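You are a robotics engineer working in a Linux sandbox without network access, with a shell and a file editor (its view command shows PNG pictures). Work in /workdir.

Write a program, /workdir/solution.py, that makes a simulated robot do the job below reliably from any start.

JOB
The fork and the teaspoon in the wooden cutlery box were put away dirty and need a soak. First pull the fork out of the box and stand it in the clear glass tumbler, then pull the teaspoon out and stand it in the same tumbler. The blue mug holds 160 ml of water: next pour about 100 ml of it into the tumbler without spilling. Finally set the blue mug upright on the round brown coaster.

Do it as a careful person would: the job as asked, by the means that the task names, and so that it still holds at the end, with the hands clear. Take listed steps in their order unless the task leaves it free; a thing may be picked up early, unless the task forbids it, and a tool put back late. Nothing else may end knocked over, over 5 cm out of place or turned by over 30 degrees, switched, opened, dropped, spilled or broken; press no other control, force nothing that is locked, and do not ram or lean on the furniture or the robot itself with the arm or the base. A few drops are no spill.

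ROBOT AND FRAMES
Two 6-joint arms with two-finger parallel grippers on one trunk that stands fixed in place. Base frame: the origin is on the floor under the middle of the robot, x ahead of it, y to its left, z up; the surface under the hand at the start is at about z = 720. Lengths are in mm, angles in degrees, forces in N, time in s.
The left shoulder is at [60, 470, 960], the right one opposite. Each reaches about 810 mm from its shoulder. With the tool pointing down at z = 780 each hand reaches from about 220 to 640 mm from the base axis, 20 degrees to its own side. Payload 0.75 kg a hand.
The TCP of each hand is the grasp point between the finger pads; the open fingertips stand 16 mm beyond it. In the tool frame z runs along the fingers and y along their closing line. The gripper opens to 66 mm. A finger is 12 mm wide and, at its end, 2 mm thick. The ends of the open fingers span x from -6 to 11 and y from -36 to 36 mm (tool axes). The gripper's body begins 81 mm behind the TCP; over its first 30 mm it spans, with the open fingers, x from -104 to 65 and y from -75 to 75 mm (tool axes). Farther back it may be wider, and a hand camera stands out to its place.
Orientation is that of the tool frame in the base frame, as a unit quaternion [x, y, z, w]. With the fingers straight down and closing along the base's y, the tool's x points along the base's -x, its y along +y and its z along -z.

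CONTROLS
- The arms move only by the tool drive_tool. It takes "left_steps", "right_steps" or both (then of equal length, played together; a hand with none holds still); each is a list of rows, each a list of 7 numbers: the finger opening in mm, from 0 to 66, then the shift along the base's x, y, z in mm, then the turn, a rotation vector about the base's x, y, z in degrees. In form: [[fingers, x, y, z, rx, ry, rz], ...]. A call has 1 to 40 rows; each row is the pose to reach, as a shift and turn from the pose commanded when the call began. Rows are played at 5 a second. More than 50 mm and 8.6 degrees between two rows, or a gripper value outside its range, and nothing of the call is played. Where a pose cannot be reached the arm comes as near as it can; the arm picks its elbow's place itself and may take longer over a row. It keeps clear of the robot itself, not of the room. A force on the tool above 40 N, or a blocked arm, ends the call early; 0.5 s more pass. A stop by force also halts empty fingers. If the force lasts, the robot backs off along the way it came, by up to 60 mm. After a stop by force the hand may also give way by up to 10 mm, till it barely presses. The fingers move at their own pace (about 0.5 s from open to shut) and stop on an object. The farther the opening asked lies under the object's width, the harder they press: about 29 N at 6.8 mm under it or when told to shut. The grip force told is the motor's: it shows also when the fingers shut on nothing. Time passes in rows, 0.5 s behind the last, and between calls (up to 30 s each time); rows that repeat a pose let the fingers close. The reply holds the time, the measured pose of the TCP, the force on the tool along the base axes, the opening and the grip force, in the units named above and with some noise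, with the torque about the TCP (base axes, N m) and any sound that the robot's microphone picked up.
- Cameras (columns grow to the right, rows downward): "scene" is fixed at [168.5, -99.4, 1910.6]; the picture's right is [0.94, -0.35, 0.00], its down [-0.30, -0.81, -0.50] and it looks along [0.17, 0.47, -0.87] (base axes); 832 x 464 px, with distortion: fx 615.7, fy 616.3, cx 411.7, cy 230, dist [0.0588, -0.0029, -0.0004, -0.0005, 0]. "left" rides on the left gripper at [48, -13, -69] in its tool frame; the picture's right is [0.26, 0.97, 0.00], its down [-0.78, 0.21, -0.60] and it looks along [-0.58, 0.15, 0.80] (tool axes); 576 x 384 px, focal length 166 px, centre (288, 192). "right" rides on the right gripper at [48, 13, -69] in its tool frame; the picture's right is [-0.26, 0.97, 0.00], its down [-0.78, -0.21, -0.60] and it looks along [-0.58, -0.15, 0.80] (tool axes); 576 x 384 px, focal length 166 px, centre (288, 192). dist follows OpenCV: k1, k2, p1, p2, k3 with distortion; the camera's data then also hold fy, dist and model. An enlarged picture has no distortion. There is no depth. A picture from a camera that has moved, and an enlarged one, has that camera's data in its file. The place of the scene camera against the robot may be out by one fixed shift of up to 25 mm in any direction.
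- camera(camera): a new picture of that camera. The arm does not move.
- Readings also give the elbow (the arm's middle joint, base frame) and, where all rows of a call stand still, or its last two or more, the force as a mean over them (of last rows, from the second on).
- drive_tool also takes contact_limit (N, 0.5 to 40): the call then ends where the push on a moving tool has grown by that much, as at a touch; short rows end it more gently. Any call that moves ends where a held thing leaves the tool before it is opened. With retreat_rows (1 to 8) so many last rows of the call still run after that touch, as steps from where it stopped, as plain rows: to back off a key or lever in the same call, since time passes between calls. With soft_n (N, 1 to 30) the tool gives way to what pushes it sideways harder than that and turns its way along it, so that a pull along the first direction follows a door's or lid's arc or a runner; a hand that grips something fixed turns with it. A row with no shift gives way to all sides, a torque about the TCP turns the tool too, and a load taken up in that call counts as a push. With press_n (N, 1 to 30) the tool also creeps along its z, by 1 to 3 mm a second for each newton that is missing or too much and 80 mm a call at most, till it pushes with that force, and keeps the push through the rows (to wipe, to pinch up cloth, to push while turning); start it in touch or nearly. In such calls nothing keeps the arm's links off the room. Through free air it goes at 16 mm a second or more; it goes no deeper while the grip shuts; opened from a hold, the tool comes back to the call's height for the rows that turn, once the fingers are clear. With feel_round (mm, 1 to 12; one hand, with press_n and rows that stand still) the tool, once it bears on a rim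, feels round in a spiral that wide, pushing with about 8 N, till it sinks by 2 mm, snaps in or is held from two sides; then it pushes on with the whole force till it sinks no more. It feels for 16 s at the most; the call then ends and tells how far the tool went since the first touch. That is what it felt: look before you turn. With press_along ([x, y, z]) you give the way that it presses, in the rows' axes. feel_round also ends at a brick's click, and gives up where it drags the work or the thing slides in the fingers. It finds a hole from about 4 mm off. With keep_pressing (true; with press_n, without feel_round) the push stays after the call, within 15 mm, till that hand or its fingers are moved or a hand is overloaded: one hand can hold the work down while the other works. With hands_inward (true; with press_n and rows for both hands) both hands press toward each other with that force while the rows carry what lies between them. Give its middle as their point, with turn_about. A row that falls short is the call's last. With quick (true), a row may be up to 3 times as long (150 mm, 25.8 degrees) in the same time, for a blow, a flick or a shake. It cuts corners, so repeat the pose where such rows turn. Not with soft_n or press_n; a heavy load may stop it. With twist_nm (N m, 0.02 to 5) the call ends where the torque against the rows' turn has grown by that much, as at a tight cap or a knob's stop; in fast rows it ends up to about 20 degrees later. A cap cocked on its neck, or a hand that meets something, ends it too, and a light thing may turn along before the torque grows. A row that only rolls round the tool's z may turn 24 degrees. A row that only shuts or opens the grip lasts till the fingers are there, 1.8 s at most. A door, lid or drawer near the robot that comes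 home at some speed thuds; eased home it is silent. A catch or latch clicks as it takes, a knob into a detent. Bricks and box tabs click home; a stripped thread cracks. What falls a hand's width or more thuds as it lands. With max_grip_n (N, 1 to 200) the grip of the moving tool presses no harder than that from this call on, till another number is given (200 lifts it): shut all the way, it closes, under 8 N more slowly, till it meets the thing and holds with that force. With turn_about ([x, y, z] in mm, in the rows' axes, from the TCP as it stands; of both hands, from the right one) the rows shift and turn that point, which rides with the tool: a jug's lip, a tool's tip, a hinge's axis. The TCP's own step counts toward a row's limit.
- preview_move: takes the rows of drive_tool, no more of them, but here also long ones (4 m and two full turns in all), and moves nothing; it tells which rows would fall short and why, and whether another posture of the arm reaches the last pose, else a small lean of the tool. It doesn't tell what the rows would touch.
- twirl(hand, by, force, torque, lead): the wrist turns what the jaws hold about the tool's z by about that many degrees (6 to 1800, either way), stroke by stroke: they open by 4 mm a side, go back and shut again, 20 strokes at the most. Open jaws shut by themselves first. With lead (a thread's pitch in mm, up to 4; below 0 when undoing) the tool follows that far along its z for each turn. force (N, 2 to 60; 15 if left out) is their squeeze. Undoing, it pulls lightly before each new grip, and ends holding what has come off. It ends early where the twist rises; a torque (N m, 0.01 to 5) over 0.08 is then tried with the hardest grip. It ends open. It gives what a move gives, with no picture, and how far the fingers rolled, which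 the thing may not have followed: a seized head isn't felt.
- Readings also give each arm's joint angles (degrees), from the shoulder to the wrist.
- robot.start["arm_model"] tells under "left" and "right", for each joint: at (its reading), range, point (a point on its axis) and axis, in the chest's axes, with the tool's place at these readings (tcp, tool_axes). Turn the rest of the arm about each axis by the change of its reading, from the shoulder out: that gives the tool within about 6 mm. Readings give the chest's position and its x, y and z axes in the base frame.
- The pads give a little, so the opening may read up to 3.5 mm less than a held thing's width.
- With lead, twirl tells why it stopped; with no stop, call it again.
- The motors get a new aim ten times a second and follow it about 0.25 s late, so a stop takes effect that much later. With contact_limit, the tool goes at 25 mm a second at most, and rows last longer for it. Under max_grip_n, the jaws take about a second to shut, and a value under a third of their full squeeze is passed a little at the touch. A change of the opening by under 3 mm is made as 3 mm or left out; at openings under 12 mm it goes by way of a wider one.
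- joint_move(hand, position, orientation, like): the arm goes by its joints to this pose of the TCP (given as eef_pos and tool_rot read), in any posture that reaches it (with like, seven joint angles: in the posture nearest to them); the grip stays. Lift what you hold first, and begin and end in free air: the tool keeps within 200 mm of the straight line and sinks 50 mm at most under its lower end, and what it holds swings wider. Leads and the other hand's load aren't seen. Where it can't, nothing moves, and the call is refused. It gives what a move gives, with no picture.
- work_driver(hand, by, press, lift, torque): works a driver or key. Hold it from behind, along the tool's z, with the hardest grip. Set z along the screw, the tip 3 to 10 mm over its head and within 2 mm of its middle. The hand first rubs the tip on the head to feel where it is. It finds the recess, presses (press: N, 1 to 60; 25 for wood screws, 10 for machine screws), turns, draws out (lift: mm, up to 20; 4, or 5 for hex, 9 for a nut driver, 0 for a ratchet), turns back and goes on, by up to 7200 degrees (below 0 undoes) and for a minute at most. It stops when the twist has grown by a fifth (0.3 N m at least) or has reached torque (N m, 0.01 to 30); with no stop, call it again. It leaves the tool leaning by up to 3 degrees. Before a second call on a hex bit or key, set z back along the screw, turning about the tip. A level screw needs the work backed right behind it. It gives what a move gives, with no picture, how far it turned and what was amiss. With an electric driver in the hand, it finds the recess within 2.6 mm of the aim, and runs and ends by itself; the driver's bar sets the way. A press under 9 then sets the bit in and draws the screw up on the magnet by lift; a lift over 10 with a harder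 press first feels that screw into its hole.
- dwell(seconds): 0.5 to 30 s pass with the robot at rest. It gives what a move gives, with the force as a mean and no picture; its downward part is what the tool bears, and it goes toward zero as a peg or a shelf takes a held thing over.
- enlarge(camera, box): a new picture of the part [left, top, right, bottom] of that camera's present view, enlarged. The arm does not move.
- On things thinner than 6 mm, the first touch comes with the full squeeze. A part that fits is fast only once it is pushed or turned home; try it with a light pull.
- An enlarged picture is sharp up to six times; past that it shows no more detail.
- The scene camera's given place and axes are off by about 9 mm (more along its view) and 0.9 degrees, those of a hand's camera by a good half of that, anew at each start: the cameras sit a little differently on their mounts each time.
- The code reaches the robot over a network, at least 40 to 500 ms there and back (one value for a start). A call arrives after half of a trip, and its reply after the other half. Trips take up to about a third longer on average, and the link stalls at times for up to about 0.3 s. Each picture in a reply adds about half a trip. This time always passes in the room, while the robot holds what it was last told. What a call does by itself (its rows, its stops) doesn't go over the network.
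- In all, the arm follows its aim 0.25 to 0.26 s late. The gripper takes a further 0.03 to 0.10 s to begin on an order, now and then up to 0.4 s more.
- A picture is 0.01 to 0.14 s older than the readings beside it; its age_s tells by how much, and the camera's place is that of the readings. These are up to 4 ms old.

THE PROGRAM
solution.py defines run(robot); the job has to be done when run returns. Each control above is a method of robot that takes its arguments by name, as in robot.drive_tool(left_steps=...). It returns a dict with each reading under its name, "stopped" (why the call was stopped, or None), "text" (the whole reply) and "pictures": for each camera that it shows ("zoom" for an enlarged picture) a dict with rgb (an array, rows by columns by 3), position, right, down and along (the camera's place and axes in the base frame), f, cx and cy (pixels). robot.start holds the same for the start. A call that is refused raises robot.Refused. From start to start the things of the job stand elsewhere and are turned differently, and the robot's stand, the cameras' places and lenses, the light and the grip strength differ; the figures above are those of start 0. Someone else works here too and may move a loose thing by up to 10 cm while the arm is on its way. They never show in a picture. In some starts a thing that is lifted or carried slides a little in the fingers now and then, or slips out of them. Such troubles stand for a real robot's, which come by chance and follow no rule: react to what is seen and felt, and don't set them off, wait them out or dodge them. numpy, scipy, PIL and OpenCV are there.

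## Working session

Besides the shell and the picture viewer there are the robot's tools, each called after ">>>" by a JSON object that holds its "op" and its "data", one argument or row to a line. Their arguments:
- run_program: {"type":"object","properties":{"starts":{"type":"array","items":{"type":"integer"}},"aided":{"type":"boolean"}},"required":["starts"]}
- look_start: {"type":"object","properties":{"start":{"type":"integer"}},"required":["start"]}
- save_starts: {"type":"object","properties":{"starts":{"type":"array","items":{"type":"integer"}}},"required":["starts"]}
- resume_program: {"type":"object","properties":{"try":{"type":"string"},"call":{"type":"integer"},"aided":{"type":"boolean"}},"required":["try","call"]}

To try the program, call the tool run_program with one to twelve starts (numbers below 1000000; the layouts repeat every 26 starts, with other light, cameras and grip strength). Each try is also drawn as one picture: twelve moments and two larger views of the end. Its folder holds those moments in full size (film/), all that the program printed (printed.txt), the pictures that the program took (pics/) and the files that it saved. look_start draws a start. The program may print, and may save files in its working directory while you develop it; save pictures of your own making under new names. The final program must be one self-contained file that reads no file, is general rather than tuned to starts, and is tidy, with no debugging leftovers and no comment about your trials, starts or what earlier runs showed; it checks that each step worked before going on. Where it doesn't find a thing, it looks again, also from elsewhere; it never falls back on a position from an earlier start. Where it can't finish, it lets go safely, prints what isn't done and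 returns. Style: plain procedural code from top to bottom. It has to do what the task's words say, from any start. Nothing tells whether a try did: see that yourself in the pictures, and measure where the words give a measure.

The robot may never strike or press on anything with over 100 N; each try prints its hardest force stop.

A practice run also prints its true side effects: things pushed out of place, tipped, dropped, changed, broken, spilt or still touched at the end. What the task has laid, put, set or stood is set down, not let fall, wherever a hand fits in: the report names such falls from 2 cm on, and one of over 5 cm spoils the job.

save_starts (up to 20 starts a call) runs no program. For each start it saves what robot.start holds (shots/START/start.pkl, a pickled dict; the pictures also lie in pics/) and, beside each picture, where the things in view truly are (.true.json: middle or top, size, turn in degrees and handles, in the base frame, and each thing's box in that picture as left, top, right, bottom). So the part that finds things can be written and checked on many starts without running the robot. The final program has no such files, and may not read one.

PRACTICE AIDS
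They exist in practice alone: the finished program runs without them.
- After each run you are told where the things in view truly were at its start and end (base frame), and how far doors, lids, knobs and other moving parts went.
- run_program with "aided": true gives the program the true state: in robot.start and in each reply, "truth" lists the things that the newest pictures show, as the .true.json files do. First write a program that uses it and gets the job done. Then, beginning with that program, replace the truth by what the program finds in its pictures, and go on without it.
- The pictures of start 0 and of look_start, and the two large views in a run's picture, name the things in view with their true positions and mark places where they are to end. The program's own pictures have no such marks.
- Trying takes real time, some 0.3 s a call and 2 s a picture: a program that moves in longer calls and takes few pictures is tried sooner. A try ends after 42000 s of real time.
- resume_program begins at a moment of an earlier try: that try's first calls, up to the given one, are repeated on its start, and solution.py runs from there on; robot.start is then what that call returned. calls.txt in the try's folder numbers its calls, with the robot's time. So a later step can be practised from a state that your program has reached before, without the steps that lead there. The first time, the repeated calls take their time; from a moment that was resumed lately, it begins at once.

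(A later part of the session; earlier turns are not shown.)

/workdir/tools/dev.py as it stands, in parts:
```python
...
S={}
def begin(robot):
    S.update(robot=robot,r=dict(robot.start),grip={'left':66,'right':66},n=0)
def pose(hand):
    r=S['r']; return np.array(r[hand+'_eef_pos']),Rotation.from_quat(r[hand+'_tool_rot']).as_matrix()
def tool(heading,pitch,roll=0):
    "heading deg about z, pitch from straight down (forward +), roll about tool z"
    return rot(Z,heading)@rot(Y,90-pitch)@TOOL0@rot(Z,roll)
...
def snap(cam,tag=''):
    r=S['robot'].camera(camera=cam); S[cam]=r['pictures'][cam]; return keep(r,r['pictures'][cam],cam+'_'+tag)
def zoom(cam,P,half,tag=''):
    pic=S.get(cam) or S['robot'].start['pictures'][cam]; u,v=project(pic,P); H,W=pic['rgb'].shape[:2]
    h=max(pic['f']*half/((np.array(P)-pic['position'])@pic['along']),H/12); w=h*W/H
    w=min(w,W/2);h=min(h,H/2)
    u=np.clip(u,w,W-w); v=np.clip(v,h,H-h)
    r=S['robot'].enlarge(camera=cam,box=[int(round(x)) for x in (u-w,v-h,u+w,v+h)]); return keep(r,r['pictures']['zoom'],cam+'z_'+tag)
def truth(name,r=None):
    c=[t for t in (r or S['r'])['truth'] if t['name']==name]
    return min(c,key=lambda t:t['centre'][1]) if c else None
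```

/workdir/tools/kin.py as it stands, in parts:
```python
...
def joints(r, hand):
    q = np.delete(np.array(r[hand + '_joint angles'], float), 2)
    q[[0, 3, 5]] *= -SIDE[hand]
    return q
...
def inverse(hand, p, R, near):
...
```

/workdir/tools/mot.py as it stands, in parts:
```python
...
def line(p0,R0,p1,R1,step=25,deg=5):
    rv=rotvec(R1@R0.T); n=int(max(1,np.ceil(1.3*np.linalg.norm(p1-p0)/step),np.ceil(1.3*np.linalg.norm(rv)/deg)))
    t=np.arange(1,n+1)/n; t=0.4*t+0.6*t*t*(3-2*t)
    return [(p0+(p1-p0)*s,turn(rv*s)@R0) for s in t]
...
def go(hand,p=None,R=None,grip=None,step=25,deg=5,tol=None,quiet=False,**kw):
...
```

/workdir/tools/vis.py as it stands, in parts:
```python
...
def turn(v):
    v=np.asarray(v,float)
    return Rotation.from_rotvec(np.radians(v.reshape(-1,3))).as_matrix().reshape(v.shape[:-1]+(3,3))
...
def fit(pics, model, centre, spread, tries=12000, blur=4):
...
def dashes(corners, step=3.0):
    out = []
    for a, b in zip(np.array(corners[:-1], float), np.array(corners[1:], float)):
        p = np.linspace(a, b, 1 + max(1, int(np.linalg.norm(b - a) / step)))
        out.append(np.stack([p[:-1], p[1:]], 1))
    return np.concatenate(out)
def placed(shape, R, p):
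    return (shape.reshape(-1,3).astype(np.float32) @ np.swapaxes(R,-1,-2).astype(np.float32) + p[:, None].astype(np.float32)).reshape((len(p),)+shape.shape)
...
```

```bash
cd /workdir
cat >> tools/vis.py <<'E'
def finger_outline(width=66):
    parts=[]
    for s in (1,-1):
        a, b = np.array([8.5, s*(width/2+2), 16.5]), np.array([-0.6, s*width/2, 15.9])
        parts += [dashes([a, a+28*np.array([0.226, s*0.376, -1])],1.5), dashes([b, b+50*np.array([-0.343, s*0.091, -1])],2), dashes([a-[0,s*1.9,0], b],0.8)]
    return np.concatenate(parts)
def in_tool(pic,p,R):
    q=dict(pic); q['position']=R.T@(pic['position']-p)
    for k in ('right','down','along'): q[k]=R.T@pic[k]
    return q
def mount(pic,p,R,width=66):
    "camera pose in the tool frame"
    q=in_tool(pic,p,R); shape=finger_outline(width)-q['position']
    x,s=fit([q],lambda x,_:placed(shape,turn(x[:,3:]),q['position']+x[:,:3]),np.zeros(6),[6,5,7,.5,.5,.5],tries=6000)
    Q=turn(x[3:])
    return q['position']-Q.T@x[:3], Q.T@np.array([q['right'],q['down'],q['along']]).T, s
E
cat > solution.py <<'E'
import sys; sys.path.insert(0,'/workdir/tools')
from mot import *
def run(robot):
    begin(robot)
    fork=np.array(truth('fork')['centre']); spoon=np.array(truth('teaspoon')['centre'])
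    box=(fork+spoon)/2+[0,-15,0]; box[2]=790
    h='right' if box[1]<200 else 'left'; o='left' if h=='right' else 'right'
    snap(h,'start')
    go(o,[330,400*SIDE[o],1100],tool(0,0),quiet=True)
    snap('scene'); zoom('scene',box,100,'box')
    rng=np.random.default_rng(3); n=0
    go(h,pose(h)[0]*[1,1,0]+[0,0,1080],tool(0,15),quiet=True)
    for k in range(3000):
        p=np.array([rng.uniform(250,box[0]-90),box[1]+rng.uniform(-60,230),rng.uniform(1030,1100) if n<12 else 0])
        if n>=12: p=box+[rng.uniform(-140,-80),rng.uniform(-30,60),rng.uniform(130,170)]
        R=tool(rng.uniform(-60,60),rng.uniform(0,65),rng.uniform(-100,100))
        c=p+R@[48,-13*SIDE[h],-69]; d=R.T@(box-c); d/=np.linalg.norm(d)
        if not (-0.45<d[0]/d[2]<0.1 and abs(d[1]/d[2]-0.1*SIDE[h])<0.35 and d[2]>0): continue
        q=joints(S['r'],h); ok=True
        for pp,RR in line(*pose(h),p,R):
            q=inverse(h,pp,RR,q)
            if q is None or q[4]<15 or (q<LOW+6).any() or (q>HIGH-6).any() or q[2]<30: ok=False;break
        if not ok: continue
        go(h,p,R,quiet=True,hold=3); S['r'].update(robot.dwell(seconds=0.5)); snap(h,'%d'%n); zoom(h,box,100,'box'); n+=1
        if n==18: break
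E
```

```text
(no output)
```

>>> {"op": "run_program", "data": {
  "starts": [0,3,7,14,20],
  "aided": true
}}

```text
start 0: the program ran to its end; ended at 116 s after 78 calls; force stops 0; side effects: none; picture: runs/011_start0/film.png
truly, at the start (base frame, mm): fork middle [621.0, 496.0, 804.0], turned 96.0 degrees; tumbler middle [307.0, 390.0, 766.0], turned -58.0 degrees; teaspoon middle [669.0, 487.0, 784.0], turned -86.0 degrees; mug middle [272.0, 622.0, 767.0], turned 57.0 degrees; coaster middle [447.0, 511.0, 723.0], turned 102.0 degrees; kettle lid middle [416.0, 215.0, 935.0], turned to -0.0 degrees (shut 0.0, open 82.0); silver pickup picture middle [454.0, -413.0, 720.0], its own corners [[326.0, -317.0, 720.0], [327.0, -512.0, 720.0], [582.0, -510.0, 720.0], [581.0, -315.0, 720.0]], 100% lying open; purple brochure page middle [475.0, -423.0, 720.0], its own corners [[336.0, -530.0, 720.0], [625.0, -516.0, 720.0], [615.0, -316.0, 720.0], [326.0, -331.0, 721.0]], 100% lying open; black pickup picture middle [487.0, -427.0, 721.0], its own corners [[349.0, -546.0, 720.0], [644.0, -518.0, 720.0], [625.0, -309.0, 720.0], [329.0, -337.0, 721.0]], 100% lying open; lid middle [448.0, 777.0, 873.0], turned -75.0 degrees; kettle middle [394.0, 200.0, 835.0], turned -145.0 degrees; large picture frame middle [475.0, -737.0, 727.0], turned 98.0 degrees; grey frame glass middle [475.0, -737.0, 727.0], turned 98.0 degrees; spotted backing board middle [475.0, -737.0, 724.0], turned 98.0 degrees
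truly, at the end (base frame, mm): fork middle [621.0, 496.0, 804.0], turned 96.0 degrees; tumbler middle [307.0, 390.0, 766.0], turned -58.0 degrees; teaspoon middle [669.0, 487.0, 784.0], turned -86.0 degrees; mug middle [272.0, 622.0, 767.0], turned 57.0 degrees; coaster middle [447.0, 511.0, 723.0], turned 102.0 degrees; cutlery box middle [646.0, 475.0, 767.0], turned -85.0 degrees; kettle lid middle [416.0, 215.0, 935.0], turned to -0.0 degrees (shut 0.0, open 82.0); kettle middle [394.0, 200.0, 835.0], turned -145.0 degrees; lid middle [448.0, 777.0, 873.0], turned -75.0 degrees; kettle base middle [418.0, 217.0, 730.0], turned -85.0 degrees; sugar bowl lid middle [596.0, 751.0, 796.0], turned -65.0 degrees; coffee jar middle [448.0, 777.0, 801.0], turned -75.0 degrees; sugar bowl middle [596.0, 751.0, 752.0], turned -65.0 degrees; silver pickup picture middle [454.0, -413.0, 720.0], its own corners [[326.0, -317.0, 720.0], [327.0, -512.0, 720.0], [582.0, -510.0, 720.0], [581.0, -315.0, 720.0]], 100% lying open; kettle switch middle [332.0, 156.0, 757.0], turned to -0.0 degrees (shut 0.0, open 14.0); purple brochure page middle [475.0, -423.0, 720.0], its own corners [[336.0, -530.0, 720.0], [625.0, -516.0, 720.0], [615.0, -316.0, 720.0], [326.0, -331.0, 721.0]], 100% lying open
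truly, parts that move: kettle lid turns from 0 (shut) to 82 (open) degrees: -0 at the start, -0 to -0 on the way, -0 at the end; kettle switch turns from 0 (shut) to 14 (open) degrees: -0 at the start, -0 to -0 on the way, -0 at the end

start 3: the program ran to its end; ended at 112 s after 73 calls; force stops 0; side effects: none; picture: runs/011_start3/film.png
truly, at the start (base frame, mm): fork middle [623.0, -145.0, 804.0], turned 89.0 degrees; tumbler middle [276.0, -129.0, 766.0], turned 14.0 degrees; teaspoon middle [670.0, -159.0, 784.0], turned -92.0 degrees; mug middle [352.0, 88.0, 767.0], turned -93.0 degrees; coaster middle [416.0, -98.0, 723.0], turned -16.0 degrees; kettle lid middle [390.0, -317.0, 935.0], turned to -0.0 degrees (shut 0.0, open 82.0); lid middle [481.0, 153.0, 873.0], turned -81.0 degrees; kettle middle [366.0, -329.0, 835.0], turned -151.0 degrees; coffee jar middle [481.0, 153.0, 801.0], turned -81.0 degrees; lid middle [513.0, 293.0, 930.0], turned -91.0 degrees; kettle switch middle [300.0, -366.0, 757.0], turned to -0.0 degrees (shut 0.0, open 14.0); kettle base middle [392.0, -314.0, 730.0], turned -91.0 degrees; mug middle [333.0, 268.0, 767.0], turned -91.0 degrees; water bottle middle [513.0, 293.0, 826.0], turned -91.0 degrees; sugar bowl lid middle [626.0, 111.0, 796.0], turned -71.0 degrees; sugar bowl middle [626.0, 111.0, 752.0], turned -71.0 degrees
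truly, at the end (base frame, mm): fork middle [623.0, -145.0, 804.0], turned 89.0 degrees; tumbler middle [276.0, -129.0, 766.0], turned 14.0 degrees; mug middle [352.0, 88.0, 767.0], turned -93.0 degrees; coaster middle [416.0, -98.0, 723.0], turned -16.0 degrees; cutlery box middle [645.0, -169.0, 767.0], turned -91.0 degrees; kettle lid middle [390.0, -317.0, 935.0], turned to -0.0 degrees (shut 0.0, open 82.0); kettle middle [366.0, -329.0, 835.0], turned -151.0 degrees; kettle base middle [392.0, -314.0, 730.0], turned -91.0 degrees; lid middle [513.0, 293.0, 930.0], turned -91.0 degrees; sugar bowl lid middle [626.0, 111.0, 796.0], turned -71.0 degrees; lid middle [481.0, 153.0, 873.0], turned -81.0 degrees; sugar bowl middle [626.0, 111.0, 752.0], turned -71.0 degrees; coffee jar middle [481.0, 153.0, 801.0], turned -81.0 degrees; mug middle [333.0, 268.0, 767.0], turned -91.0 degrees; water bottle middle [513.0, 293.0, 826.0], turned -91.0 degrees; lid middle [638.0, 271.0, 827.0], turned -86.0 degrees
truly, parts that move: kettle lid turns from 0 (shut) to 82 (open) degrees: -0 at the start, -0 to -0 on the way, -0 at the end; kettle switch turns from 0 (shut) to 14 (open) degrees: -0 at the start, -0 to -0 on the way, -0 at the end

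start 7: the program ran to its end; ended at 156 s after 78 calls; force stops 0; side effects: none; picture: runs/011_start7/film.png
truly, at the start (base frame, mm): fork middle [609.0, -193.0, 804.0], turned 95.0 degrees; tumbler middle [295.0, -243.0, 766.0], turned 10.0 degrees; teaspoon middle [657.0, -203.0, 784.0], turned -87.0 degrees; mug middle [297.0, 37.0, 767.0], turned 111.0 degrees; coaster middle [485.0, -207.0, 723.0], turned 12.0 degrees; lid middle [441.0, 91.0, 873.0], turned -76.0 degrees; kettle lid middle [398.0, -456.0, 935.0], turned to -0.0 degrees (shut 0.0, open 82.0); coffee jar middle [441.0, 91.0, 801.0], turned -76.0 degrees; kettle middle [376.0, -470.0, 835.0], turned -146.0 degrees; water bottle middle [460.0, 233.0, 826.0], turned -86.0 degrees; mug middle [283.0, 192.0, 767.0], turned -86.0 degrees; sugar bowl lid middle [589.0, 63.0, 796.0], turned -66.0 degrees; sugar bowl middle [589.0, 63.0, 752.0], turned -66.0 degrees; lid middle [586.0, 223.0, 827.0], turned -81.0 degrees; kettle base middle [401.0, -453.0, 730.0], turned -86.0 degrees; tea tin middle [586.0, 223.0, 776.0], turned -81.0 degrees
truly, at the end (base frame, mm): fork middle [609.0, -193.0, 804.0], turned 95.0 degrees; tumbler middle [295.0, -243.0, 766.0], turned 10.0 degrees; teaspoon middle [657.0, -203.0, 784.0], turned -87.0 degrees; mug middle [297.0, 37.0, 767.0], turned 111.0 degrees; coaster middle [485.0, -207.0, 723.0], turned 12.0 degrees; cutlery box middle [634.0, -215.0, 767.0], turned -86.0 degrees; lid middle [460.0, 233.0, 930.0], turned -86.0 degrees; sugar bowl lid middle [589.0, 63.0, 796.0], turned -66.0 degrees; lid middle [441.0, 91.0, 873.0], turned -76.0 degrees; sugar bowl middle [589.0, 63.0, 752.0], turned -66.0 degrees; kettle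 lid middle [398.0, -456.0, 935.0], turned to -0.0 degrees (shut 0.0, open 82.0); coffee jar middle [441.0, 91.0, 801.0], turned -76.0 degrees; kettle middle [376.0, -470.0, 835.0], turned -146.0 degrees; kettle base middle [401.0, -453.0, 730.0], turned -86.0 degrees; water bottle middle [460.0, 233.0, 826.0], turned -86.0 degrees; mug middle [283.0, 192.0, 767.0], turned -86.0 degrees
truly, parts that move: kettle lid turns from 0 (shut) to 82 (open) degrees: -0 at the start, -0 to -0 on the way, -0 at the end; kettle switch turns from 0 (shut) to 14 (open) degrees: -0 at the start, -0 to -0 on the way, -0 at the end

start 14: the program ran to its end; ended at 146 s after 78 calls; force stops 0; side effects: none; picture: runs/011_start14/film.png
truly, at the start (base frame, mm): fork middle [584.0, -160.0, 804.0], turned 92.0 degrees; tumbler middle [326.0, -133.0, 766.0], turned -153.0 degrees; teaspoon middle [631.0, -172.0, 784.0], turned -90.0 degrees; mug middle [243.0, 78.0, 767.0], turned -111.0 degrees; coaster middle [472.0, -159.0, 723.0], turned -55.0 degrees; lid middle [428.0, 132.0, 873.0], turned -78.0 degrees; kettle lid middle [361.0, -400.0, 935.0], turned to -0.0 degrees (shut 0.0, open 82.0); lid middle [453.0, 273.0, 930.0], turned -88.0 degrees; coffee jar middle [428.0, 132.0, 801.0], turned -78.0 degrees; water bottle middle [453.0, 273.0, 826.0], turned -88.0 degrees; mug middle [274.0, 239.0, 767.0], turned -88.0 degrees; sugar bowl lid middle [574.0, 97.0, 796.0], turned -68.0 degrees; kettle middle [338.0, -413.0, 835.0], turned -148.0 degrees; lid middle [579.0, 257.0, 827.0], turned -83.0 degrees; sugar bowl middle [574.0, 97.0, 752.0], turned -68.0 degrees; tea tin middle [579.0, 257.0, 776.0], turned -83.0 degrees
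truly, at the end (base frame, mm): fork middle [584.0, -160.0, 804.0], turned 92.0 degrees; tumbler middle [326.0, -133.0, 766.0], turned -153.0 degrees; teaspoon middle [631.0, -172.0, 784.0], turned -90.0 degrees; mug middle [243.0, 78.0, 767.0], turned -111.0 degrees; coaster middle [472.0, -159.0, 723.0], turned -55.0 degrees; cutlery box middle [608.0, -183.0, 767.0], turned -88.0 degrees; lid middle [453.0, 273.0, 930.0], turned -88.0 degrees; sugar bowl lid middle [574.0, 97.0, 796.0], turned -68.0 degrees; lid middle [428.0, 132.0, 873.0], turned -78.0 degrees; sugar bowl middle [574.0, 97.0, 752.0], turned -68.0 degrees; kettle lid middle [361.0, -400.0, 935.0], turned to -0.0 degrees (shut 0.0, open 82.0); coffee jar middle [428.0, 132.0, 801.0], turned -78.0 degrees; kettle middle [338.0, -413.0, 835.0], turned -148.0 degrees; water bottle middle [453.0, 273.0, 826.0], turned -88.0 degrees; kettle base middle [364.0, -398.0, 730.0], turned -88.0 degrees; mug middle [274.0, 239.0, 767.0], turned -88.0 degrees
truly, parts that move: kettle lid turns from 0 (shut) to 82 (open) degrees: -0 at the start, -0 to -0 on the way, -0 at the end; kettle switch turns from 0 (shut) to 14 (open) degrees: -0 at the start, -0 to -0 on the way, -0 at the end

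start 20: the program ran to its end; ended at 129 s after 78 calls; force stops 0; side effects: none; picture: runs/011_start20/film.png
truly, at the start (base frame, mm): fork middle [589.0, -177.0, 804.0], turned 88.0 degrees; tumbler middle [414.0, -244.0, 766.0], turned 5.0 degrees; teaspoon middle [636.0, -192.0, 784.0], turned -94.0 degrees; mug middle [277.0, -26.0, 767.0], turned -74.0 degrees; coaster middle [447.0, -37.0, 723.0], turned -140.0 degrees; kettle lid middle [349.0, -439.0, 935.0], turned to -0.0 degrees (shut 0.0, open 82.0); lid middle [454.0, 124.0, 873.0], turned -82.0 degrees; coffee jar middle [454.0, 124.0, 801.0], turned -82.0 degrees; lid middle [489.0, 263.0, 930.0], turned -92.0 degrees; kettle middle [326.0, -450.0, 835.0], turned -152.0 degrees; mug middle [308.0, 242.0, 767.0], turned -92.0 degrees; water bottle middle [489.0, 263.0, 826.0], turned -92.0 degrees; sugar bowl lid middle [598.0, 79.0, 796.0], turned -72.0 degrees; kettle base middle [352.0, -436.0, 730.0], turned -92.0 degrees; sugar bowl middle [598.0, 79.0, 752.0], turned -72.0 degrees; lid middle [613.0, 239.0, 827.0], turned -87.0 degrees
truly, at the end (base frame, mm): fork middle [589.0, -177.0, 804.0], turned 88.0 degrees; tumbler middle [414.0, -244.0, 766.0], turned 5.0 degrees; teaspoon middle [636.0, -192.0, 784.0], turned -94.0 degrees; mug middle [277.0, -26.0, 767.0], turned -74.0 degrees; coaster middle [447.0, -37.0, 723.0], turned -140.0 degrees; cutlery box middle [612.0, -202.0, 767.0], turned -92.0 degrees; lid middle [489.0, 263.0, 930.0], turned -92.0 degrees; sugar bowl lid middle [598.0, 79.0, 796.0], turned -72.0 degrees; lid middle [454.0, 124.0, 873.0], turned -82.0 degrees; sugar bowl middle [598.0, 79.0, 752.0], turned -72.0 degrees;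 coffee jar middle [454.0, 124.0, 801.0], turned -82.0 degrees; kettle lid middle [349.0, -439.0, 935.0], turned to -0.0 degrees (shut 0.0, open 82.0); kettle middle [326.0, -450.0, 835.0], turned -152.0 degrees; water bottle middle [489.0, 263.0, 826.0], turned -92.0 degrees; kettle base middle [352.0, -436.0, 730.0], turned -92.0 degrees; mug middle [308.0, 242.0, 767.0], turned -92.0 degrees
truly, parts that move: kettle lid turns from 0 (shut) to 82 (open) degrees: -0 at the start, -0 to -0 on the way, -0 at the end
```

```bash
cd /workdir; ls; ls tools runs; wc -l tools/*.py; cat solution.py
```

```text
pics
runs
shots
solution.py
start0
tools
v
runs:
003_start9
004_start9
005_start9
006_start3
006_start9
007_start9
008_start9
009_start9
010_start9
011_start0
011_start14
011_start20
011_start3
011_start7

tools:
__pycache__
common.py
dev.py
kin.py
mont.py
mot.py
show.py
vis.py
    9 tools/common.py
   45 tools/dev.py
   37 tools/kin.py
   16 tools/mont.py
   39 tools/mot.py
    5 tools/show.py
  117 tools/vis.py
  268 total
import sys; sys.path.insert(0,'/workdir/tools')
from mot import *
def run(robot):
    begin(robot)
    fork=np.array(truth('fork')['centre']); spoon=np.array(truth('teaspoon')['centre'])
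    box=(fork+spoon)/2+[0,-15,0]; box[2]=790
    h='right' if box[1]<200 else 'left'; o='left' if h=='right' else 'right'
    snap(h,'start')
    go(o,[330,400*SIDE[o],1100],tool(0,0),quiet=True)
    snap('scene'); zoom('scene',box,100,'box')
    rng=np.random.default_rng(3); n=0
    go(h,pose(h)[0]*[1,1,0]+[0,0,1080],tool(0,15),quiet=True)
    for k in range(3000):
        p=np.array([rng.uniform(250,box[0]-90),box[1]+rng.uniform(-60,230),rng.uniform(1030,1100) if n<12 else 0])
        if n>=12: p=box+[rng.uniform(-140,-80),rng.uniform(-30,60),rng.uniform(130,170)]
        R=tool(rng.uniform(-60,60),rng.uniform(0,65),rng.uniform(-100,100))
        c=p+R@[48,-13*SIDE[h],-69]; d=R.T@(box-c); d/=np.linalg.norm(d)
        if not (-0.45<d[0]/d[2]<0.1 and abs(d[1]/d[2]-0.1*SIDE[h])<0.35 and d[2]>0): continue
        q=joints(S['r'],h); ok=True
        for pp,RR in line(*pose(h),p,R):
            q=inverse(h,pp,RR,q)
            if q is None or q[4]<15 or (q<LOW+6).any() or (q>HIGH-6).any() or q[2]<30: ok=False;break
        if not ok: continue
        go(h,p,R,quiet=True,hold=3); S['r'].update(robot.dwell(seconds=0.5)); snap(h,'%d'%n); zoom(h,box,100,'box'); n+=1
        if n==18: break
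```

```bash
cd /workdir/tools; cat kin.py dev.py mot.py vis.py common.py mont.py show.py
```

```text
import numpy as np
from scipy.spatial.transform import Rotation
UPPER, FORE, HAND, BEND = 305.9, 300.0, 199.7, 11.31
LOW = np.array([-175., -104, 2, -175, -105, -175]); HIGH = np.array([175., 70, 178, 175, 126, 175])
SIDE = {'left': 1, 'right': -1}
def rot(axis, deg):
    axis = np.asarray(axis, float)
    return Rotation.from_rotvec(axis / np.linalg.norm(axis) * np.radians(deg)).as_matrix()
X, Y, Z = np.eye(3)
TOOL0 = np.array([[0., 0, 1], [0, 1, 0], [-1, 0, 0]])
def shoulder(hand): return np.array([60., 470 * SIDE[hand], 960])
def joints(r, hand):
    q = np.delete(np.array(r[hand + '_joint angles'], float), 2)
    q[[0, 3, 5]] *= -SIDE[hand]
    return q
def forward(hand, q):
    yaw = rot(Z, q[0])
    elbow = shoulder(hand) + yaw @ rot(Y, q[1] + BEND) @ Z * UPPER
    F = yaw @ rot(Y, q[1] + q[2] - 90)
    wrist = elbow + F[:, 0] * FORE
    R = F @ rot(X, q[3]) @ rot(Y, q[4]) @ rot(X, q[5]) @ TOOL0
    return wrist + R[:, 2] * HAND, R, elbow, wrist
def inverse(hand, p, R, near):
    w = p - R[:, 2] * HAND - shoulder(hand)
    d = np.linalg.norm(w)
    if not 100 < d < UPPER + FORE - 0.5: return None
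    q1 = np.degrees(np.arctan2(w[1], w[0]))
    a = np.degrees(np.arccos((UPPER**2 + d*d - FORE**2) / (2*UPPER*d)))
    e = np.degrees(np.arccos((UPPER**2 + FORE**2 - d*d) / (2*UPPER*FORE)))
    q2 = np.degrees(np.arctan2(np.hypot(w[0], w[1]), w[2])) - a - BEND
    q3 = 180 - e + BEND
    M = (rot(Z, q1) @ rot(Y, q2 + q3 - 90)).T @ R @ TOOL0.T
    q5 = np.degrees(np.arccos(np.clip(M[0, 0], -1, 1)))
    q4 = np.degrees(np.arctan2(M[1, 0], -M[2, 0])); q6 = np.degrees(np.arctan2(M[0, 1], M[0, 2]))
    opts = np.array([[q1, q2, q3, q4, q5, q6], [q1, q2, q3, q4 + 180, -q5, q6 + 180]])
    opts = near + (opts - near + 180) % 360 - 180
    return opts[np.abs(opts - near).sum(1).argmin()]
import numpy as np, pickle
from scipy.spatial.transform import Rotation
from kin import *
np.set_printoptions(precision=1,suppress=True,linewidth=200)
S={}
def begin(robot):
    S.update(robot=robot,r=dict(robot.start),grip={'left':66,'right':66},n=0)
def pose(hand):
    r=S['r']; return np.array(r[hand+'_eef_pos']),Rotation.from_quat(r[hand+'_tool_rot']).as_matrix()
def tool(heading,pitch,roll=0):
    "heading deg about z, pitch from straight down (forward +), roll about tool z"
    return rot(Z,heading)@rot(Y,90-pitch)@TOOL0@rot(Z,roll)
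def move(hand,p=None,R=None,grip=None,step=30,turn=6,fix=0,**kw):
    if grip is not None: S['grip'][hand]=grip
    p0,R0=pose(hand)
    p=p0 if p is None else np.array(p,float); R=R0 if R is None else R
    rv=np.degrees(Rotation.from_matrix(R@R0.T).as_rotvec()); d=p-p0
    n=int(max(1,np.ceil(np.linalg.norm(d)/step),np.ceil(np.linalg.norm(rv)/turn)))
    for a in range(0,n,38):
        rows=[[S['grip'][hand],*(d*(i-a)/n),*(rv*(i-a)/n)] for i in range(a+1,min(n,a+38)+1)]
        rows=[[float(x) for x in r] for r in rows]; rows.append(rows[-1])
        r=S['robot'].drive_tool(**{hand+'_steps':rows},**kw); S['r'].update(r)
        if r['stopped']: print('STOP',r['stopped']); break
    p1,R1=pose(hand)
    print('move',hand,p1,'err',p1-p,np.degrees(Rotation.from_matrix(R1@R.T).as_rotvec()),'F',r[hand+'_force'],'w',r[hand+'_grip_width'],r[hand+'_finger_force'],'q',joints(r,hand), [l for l in r['text'].split('\n') if not l.startswith(('left','right','chest','time'))])
    if fix and not r['stopped']: move(hand,p,R,fix=fix-1,**kw)
    return r
def project(pic,P):
    d=np.asarray(P,float)-pic['position']; z=d@pic['along']
    return np.stack([pic['cx']+pic['f']*(d@pic['right'])/z,pic['cy']+pic['f']*(d@pic['down'])/z],-1)
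def keep(r,pic,tag):
    S['n']+=1
    pic=dict(pic); pic['readings']={k:v for k,v in S['r'].items() if k not in('pictures','text')}; pic['truth']=r.get('truth')
    pickle.dump(pic,open('%02d_%s.pkl'%(S['n'],tag),'wb')); return pic
def snap(cam,tag=''):
    r=S['robot'].camera(camera=cam); S[cam]=r['pictures'][cam]; return keep(r,r['pictures'][cam],cam+'_'+tag)
def zoom(cam,P,half,tag=''):
    pic=S.get(cam) or S['robot'].start['pictures'][cam]; u,v=project(pic,P); H,W=pic['rgb'].shape[:2]
    h=max(pic['f']*half/((np.array(P)-pic['position'])@pic['along']),H/12); w=h*W/H
    w=min(w,W/2);h=min(h,H/2)
    u=np.clip(u,w,W-w); v=np.clip(v,h,H-h)
    r=S['robot'].enlarge(camera=cam,box=[int(round(x)) for x in (u-w,v-h,u+w,v+h)]); return keep(r,r['pictures']['zoom'],cam+'z_'+tag)
def truth(name,r=None):
    c=[t for t in (r or S['r'])['truth'] if t['name']==name]
    return min(c,key=lambda t:t['centre'][1]) if c else None
from dev import *
SLACK=np.array([0.3,1.1,0.55,0.4,0.5,0.45]); BAND=np.array([0.45,1.4,0.9,0.7,0.8,0.7])
WIND={'left':np.zeros(6),'right':np.zeros(6)}
def rotvec(R): return np.degrees(Rotation.from_matrix(R).as_rotvec())
def turn(v): return Rotation.from_rotvec(np.radians(v)).as_matrix()
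def line(p0,R0,p1,R1,step=25,deg=5):
    rv=rotvec(R1@R0.T); n=int(max(1,np.ceil(1.3*np.linalg.norm(p1-p0)/step),np.ceil(1.3*np.linalg.norm(rv)/deg)))
    t=np.arange(1,n+1)/n; t=0.4*t+0.6*t*t*(3-2*t)
    return [(p0+(p1-p0)*s,turn(rv*s)@R0) for s in t]
def follow(hand,poses,grip=None,hold=1,**kw):
    if grip is not None: S['grip'][hand]=grip
    for a in range(0,len(poses),36):
        q0=q=joints(S['r'],hand); w=WIND[hand].copy(); c0=q0+w
        pc,Rc=forward(hand,c0)[:2]; rows=[]
        pm,Rm=pose(hand); q=inverse(hand,pm,Rm,q0); off=q0-q
        for p,R in poses[a:a+36]:
            qn=inverse(hand,p,R,q)
            assert qn is not None,('unreachable',p)
            d=qn-q; q=qn
            w=np.clip(w+np.clip(6*d,-1.2,1.2)*(1 if len(poses)>1 else 2),np.minimum(w,-SLACK),np.maximum(w,SLACK))
            p1,R1=forward(hand,q+off+w)[:2]
            rows.append([float(x) for x in (S['grip'][hand],*(p1-pc),*rotvec(R1@Rc.T))])
        r=S['robot'].drive_tool(**{hand+'_steps':rows+[rows[-1]]*hold},**kw); S['r'].update(r)
        WIND[hand]=np.clip(q+off+w-joints(r,hand),-BAND,BAND)
        if r['stopped']: print('STOP',r['stopped']); WIND[hand]*=0; break
    return r
def go(hand,p=None,R=None,grip=None,step=25,deg=5,tol=None,quiet=False,**kw):
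    p0,R0=pose(hand); p=p0 if p is None else np.array(p,float); R=R0 if R is None else R
    r=follow(hand,line(p0,R0,p,R,step,deg),grip,**kw); errs=[]
    for k in range(6):
        p1,R1=pose(hand); errs.append(round(float(np.linalg.norm(p1-p)),1))
        if r['stopped'] or tol is None or errs[-1]<tol or k==5: break
        r=follow(hand,[(p,R)],**kw)
    if not quiet: print('go',hand,p1,'errs',errs,rotvec(R1@R.T),'F',r[hand+'_force'],'w',r[hand+'_grip_width'],r[hand+'_finger_force'],'q',joints(r,hand),[l for l in r['text'].split('\n') if not l.startswith(('left_','right_','chest','time','left joints','right joints'))])
    return r
def grip(hand,w,**kw):
    S['grip'][hand]=w
    r=S['robot'].drive_tool(**{hand+'_steps':[[w,0,0,0,0,0,0]]*3},**kw); S['r'].update(r)
    print('grip',r[hand+'_grip_width'],r[hand+'_finger_force'],r['stopped'],pose(hand)[0]); return r
import numpy as np, cv2
from scipy.spatial.transform import Rotation
X, Y, Z = np.eye(3)
def turn(v):
    v=np.asarray(v,float)
    return Rotation.from_rotvec(np.radians(v.reshape(-1,3))).as_matrix().reshape(v.shape[:-1]+(3,3))
def project(pic, points):
    axes = np.array([pic['right'], pic['down'], pic['along']], np.float32)
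    c = (points.reshape(-1,3) - pic['position']).astype(np.float32) @ axes.T
    uv = c[:, :2] / np.maximum(c[:, 2:], 1.0) * np.float32(pic['f']) + np.float32([pic['cx']-0.5, pic['cy']-0.5])
    return uv.reshape(points.shape[:-1]+(2,))
def sample(image, uv):
    flat = uv.reshape(-1, 2).astype(np.float32)
    pad = np.zeros((-len(flat) % 1024, 2), np.float32)
    out = cv2.remap(image, np.vstack([flat, pad]).reshape(-1, 1024, 2), None, cv2.INTER_LINEAR)
    return out.reshape((-1,) + image.shape[2:])[:len(flat)].reshape(uv.shape[:-1] + image.shape[2:])
def edge_map(rgb, faint=0.012):
    r, g, b = np.log(cv2.GaussianBlur(rgb.astype(np.float32), (0, 0), 1.0) + 15).transpose(2, 0, 1)
    tones = np.dstack([(r + g + b) / 3, 0.8 * (r - b), 0.8 * (r - g)])
    gx, gy = cv2.Sobel(tones, -1, 1, 0, scale=1 / 8), cv2.Sobel(tones, -1, 0, 1, scale=1 / 8)
    twice = ((gx + 1j * gy) ** 2).sum(2)
    size, angle = np.sqrt(np.abs(twice)).astype(np.float32), np.angle(twice) / 2
    at = np.dstack(np.meshgrid(np.arange(rgb.shape[1]), np.arange(rgb.shape[0])))
    step = np.dstack([np.cos(angle), np.sin(angle)])
    crest = (size >= sample(size, at + step)) & (size >= sample(size, at - step))
    weight = crest * size**2 / (size**2 + faint**2)
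    return (np.dstack([np.cos(2 * angle), np.sin(2 * angle)]) * weight[..., None]).astype(np.float32)
def softened(pic, blur):
    if 'edges' not in pic: pic['edges']=edge_map(pic['rgb'])
    if ('edges', blur) not in pic:
        pic['edges', blur] = cv2.GaussianBlur(pic['edges'], (0, 0), blur) * (2.5 * blur)
    return pic['edges', blur]
def strokes(pic, ends):
    uv = project(pic, ends)
    run = uv[..., 1, :] - uv[..., 0, :]
    run /= np.linalg.norm(run, axis=-1, keepdims=True) + 1e-6
    return (uv[..., 0, :]+uv[..., 1, :])/2, np.stack([-run[..., 1], run[..., 0]], -1)
def agreement(pic, at, normal, blur):
    e = sample(softened(pic, blur), at)
    return e[..., 0] * (normal[..., 0]**2 - normal[..., 1]**2) + 2 * e[..., 1] * normal[..., 0] * normal[..., 1]
def scores(pics, model, xs, blur):
    out=[]
    for part in np.array_split(xs, 1 + len(xs) // 2000):
        out.append(np.mean([np.minimum(agreement(pic, *strokes(pic, model(part, pic)), blur),1).mean(-1) for pic in pics], 0))
    return np.concatenate(out)
def polish(pics, model, x, centre, spread, reaches=(6,4,3,2,1.5,1.5,1.2)):
    for reach in reaches:
        offsets = np.linspace(-2 * reach, 2 * reach, 25)
        A, b = [np.eye(len(x))], [(centre - x) / spread]
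        for pic in pics:
            at, normal = strokes(pic, model(np.vstack([x, x + 0.02 * np.diag(spread)]), pic))
            n = normal[0]
            pull = np.maximum(agreement(pic, at[0][:, None] + n[:, None] * offsets[:, None], n[:, None], 0.8), 0)**2
            pull = pull * np.exp(-0.5 * (offsets / reach)**2)
            best=offsets[pull.argmax(1)]
            near=pull*(np.abs(offsets-best[:,None])<=max(1.5,reach/3))
            miss = (near * offsets).sum(1) / (near.sum(1) + 1e-9)
            weight = np.sqrt(np.minimum(pull.max(1),1)) / reach
            A.append(((at[1:] - at[0]) * n).sum(-1).T / 0.02 * weight[:, None]); b.append(miss * weight)
        x = x + np.linalg.lstsq(np.vstack(A), np.concatenate(b), rcond=None)[0] * spread
    return x
def fit(pics, model, centre, spread, tries=12000, blur=4):
    centre, spread = np.asarray(centre, float), np.asarray(spread, float)
    rng = np.random.default_rng(0)
    merit = lambda xs, b: scores(pics, model, xs, b) - 0.004 * (((xs - centre) / spread)**2).sum(1)
    xs = centre + spread * rng.normal(size=(tries, len(centre)))
    pic=pics[0]
    at,n=strokes(pic,model(np.vstack([centre, centre + 0.02 * np.diag(spread)]), pic))
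    J=((at[1:]-at[0])*n[0]).sum(-1)/0.02
    for b in (blur, blur*0.75, blur*0.5):
        xs = xs[np.argsort(-merit(xs, b))[:tries//80]]
        jitter=np.linalg.cholesky(np.linalg.inv(J@J.T/J.shape[1]/(0.5*b)**2+4*np.eye(len(centre))))
        xs = np.vstack([xs,np.repeat(xs,16,0) + rng.normal(size=(len(xs)*16, len(centre)))@jitter.T*spread])
    xs = xs[np.argsort(-merit(xs, blur*0.5))[:240:20]]
    xs = np.array([polish(pics, model, x, centre, spread) for x in xs])
    x = xs[merit(xs, 1.0).argmax()]
    return x, scores(pics, model, x[None], 1.0)[0]
def dashes(corners, step=3.0):
    out = []
    for a, b in zip(np.array(corners[:-1], float), np.array(corners[1:], float)):
        p = np.linspace(a, b, 1 + max(1, int(np.linalg.norm(b - a) / step)))
        out.append(np.stack([p[:-1], p[1:]], 1))
    return np.concatenate(out)
def placed(shape, R, p):
    return (shape.reshape(-1,3).astype(np.float32) @ np.swapaxes(R,-1,-2).astype(np.float32) + p[:, None].astype(np.float32)).reshape((len(p),)+shape.shape)
def box_outline(eye):
    top=95
    parts = [dashes([(-50, -42, top), (50, -42, top), (50, 42, top), (-50, 42, top), (-50, -42, top)],5)]
    for a, b in ((-45, -2.5), (2.5, 45)):
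        parts.append(dashes([(a, -37, top), (b, -37, top), (b, 37, top), (a, 37, top), (a, -37, top)],5))
    ring=np.array([(-50,-42),(50,-42),(50,42),(-50,42),(-50,-42)],float)
    for a,b in zip(ring[:-1],ring[1:]):
        if (eye[:2]-(a+b)/2)@(a+b)>0:
            parts.append(dashes([(*a,top),(*a,0),(*b,0),(*b,top)],6))
    return np.concatenate(parts)
def draw(pic, ends, col=(0,255,0), im=None, gamma=0.7):
    if im is None: im=(255*(pic['rgb'][:,:,::-1]/255.)**gamma).astype(np.uint8).copy()
    for a,b in project(pic,ends):
        m=(a+b)/2; a=m+(a-m)*0.4; b=m+(b-m)*.4
        if np.abs(m).max()<5000: cv2.line(im,tuple((a*16).astype(int)),tuple((b*16).astype(int)),col,1,cv2.LINE_AA,4)
    return im
def finger_outline(width=66):
    parts=[]
    for s in (1,-1):
        a, b = np.array([8.5, s*(width/2+2), 16.5]), np.array([-0.6, s*width/2, 15.9])
        parts += [dashes([a, a+28*np.array([0.226, s*0.376, -1])],1.5), dashes([b, b+50*np.array([-0.343, s*0.091, -1])],2), dashes([a-[0,s*1.9,0], b],0.8)]
    return np.concatenate(parts)
def in_tool(pic,p,R):
    q=dict(pic); q['position']=R.T@(pic['position']-p)
    for k in ('right','down','along'): q[k]=R.T@pic[k]
    return q
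def mount(pic,p,R,width=66):
    "camera pose in the tool frame"
    q=in_tool(pic,p,R); shape=finger_outline(width)-q['position']
    x,s=fit([q],lambda x,_:placed(shape,turn(x[:,3:]),q['position']+x[:,:3]),np.zeros(6),[6,5,7,.5,.5,.5],tries=6000)
    Q=turn(x[3:])
    return q['position']-Q.T@x[:3], Q.T@np.array([q['right'],q['down'],q['along']]).T, s
import json,pickle,os
import numpy as np
from scipy.spatial.transform import Rotation as Rot
def load(s):
    d=pickle.load(open(f'/workdir/shots/{s}/start.pkl','rb'))
    t=json.load(open(f'/workdir/shots/{s}/pics/000_scene.true.json'))['things']
    return d,t
def starts():
    return sorted(int(x) for x in os.listdir('/workdir/shots') if os.path.exists(f'/workdir/shots/{x}/start.pkl'))
import sys, cv2, numpy as np
def mont(files, out, cols, scale=1.0, labels=None):
    ims=[]
    for i,f in enumerate(files):
        im=cv2.imread(f) if isinstance(f,str) else f
        im=cv2.resize(im,None,fx=scale,fy=scale,interpolation=cv2.INTER_AREA if scale<1 else cv2.INTER_CUBIC)
        cv2.putText(im,(labels[i] if labels else (f[-34:] if isinstance(f,str) else str(i))),(3,14),0,0.45,(0,255,255),1)
        ims.append(im)
    h=max(i.shape[0] for i in ims); w=max(i.shape[1] for i in ims)
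    rows=(len(ims)+cols-1)//cols
    M=np.zeros((rows*h,cols*w,3),np.uint8)
    for k,im in enumerate(ims):
        M[k//cols*h:k//cols*h+im.shape[0],k%cols*w:k%cols*w+im.shape[1]]=im
    cv2.imwrite(out,M)
if __name__=='__main__':
    mont(sys.argv[4:],sys.argv[1],int(sys.argv[2]),float(sys.argv[3]))
import sys,pickle,cv2
sys.path.insert(0,'/workdir/tools')
from mont import mont
fs=sys.argv[3:]
mont([pickle.load(open(f,'rb'))['rgb'][:,:,::-1].copy() for f in fs],'/workdir/v/a.png',int(sys.argv[1]),float(sys.argv[2]),[f.split('/')[-1] for f in fs])
```

```bash
cd /workdir; ls runs/011_start3 runs/011_start3/*/ | head -120; python3 tools/show.py 4 0.7 $(ls runs/011_start3/*z_box.pkl | head -19)
```

```text
runs/011_start3:
01_right_start.pkl
02_scene_.pkl
03_scenez_box.pkl
04_right_0.pkl
05_rightz_box.pkl
06_right_1.pkl
07_rightz_box.pkl
08_right_2.pkl
09_rightz_box.pkl
10_right_3.pkl
11_rightz_box.pkl
12_right_4.pkl
13_rightz_box.pkl
14_right_5.pkl
15_rightz_box.pkl
16_right_6.pkl
17_rightz_box.pkl
18_right_7.pkl
19_rightz_box.pkl
20_right_8.pkl
21_rightz_box.pkl
22_right_9.pkl
23_rightz_box.pkl
24_right_10.pkl
25_rightz_box.pkl
26_right_11.pkl
27_rightz_box.pkl
28_right_12.pkl
29_rightz_box.pkl
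30_right_13.pkl
31_rightz_box.pkl
32_right_14.pkl
33_rightz_box.pkl
34_right_15.pkl
35_rightz_box.pkl
36_right_16.pkl
37_rightz_box.pkl
calls.txt
film
film.png
pics
printed.txt
solution.py

runs/011_start3/film/:
00_0s.png
01_5s.png
02_20s.png
03_28s.png
04_43s.png
05_52s.png
06_65s.png
07_70s.png
08_92s.png
09_98s.png
10_111s.png
11_112s.png

runs/011_start3/pics/:
000_left.json
000_left.png
000_right.json
000_right.png
000_scene.json
000_scene.png
001_right.json
001_right.png
003_scene.json
003_scene.png
004_zoom.json
004_zoom.png
009_right.json
009_right.png
010_zoom.json
010_zoom.png
014_right.json
014_right.png
015_zoom.json
015_zoom.png
019_right.json
019_right.png
020_zoom.json
020_zoom.png
024_right.json
024_right.png
025_zoom.json
025_zoom.png
028_right.json
028_right.png
029_zoom.json
029_zoom.png
033_right.json
033_right.png
034_zoom.json
034_zoom.png
038_right.json
038_right.png
039_zoom.json
039_zoom.png
043_right.json
043_right.png
044_zoom.json
044_zoom.png
048_right.json
048_right.png
049_zoom.json
049_zoom.png
053_right.json
053_right.png
054_zoom.json
054_zoom.png
057_right.json
057_right.png
058_zoom.json
058_zoom.png
062_right.json
062_right.png
063_zoom.json
063_zoom.png
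```

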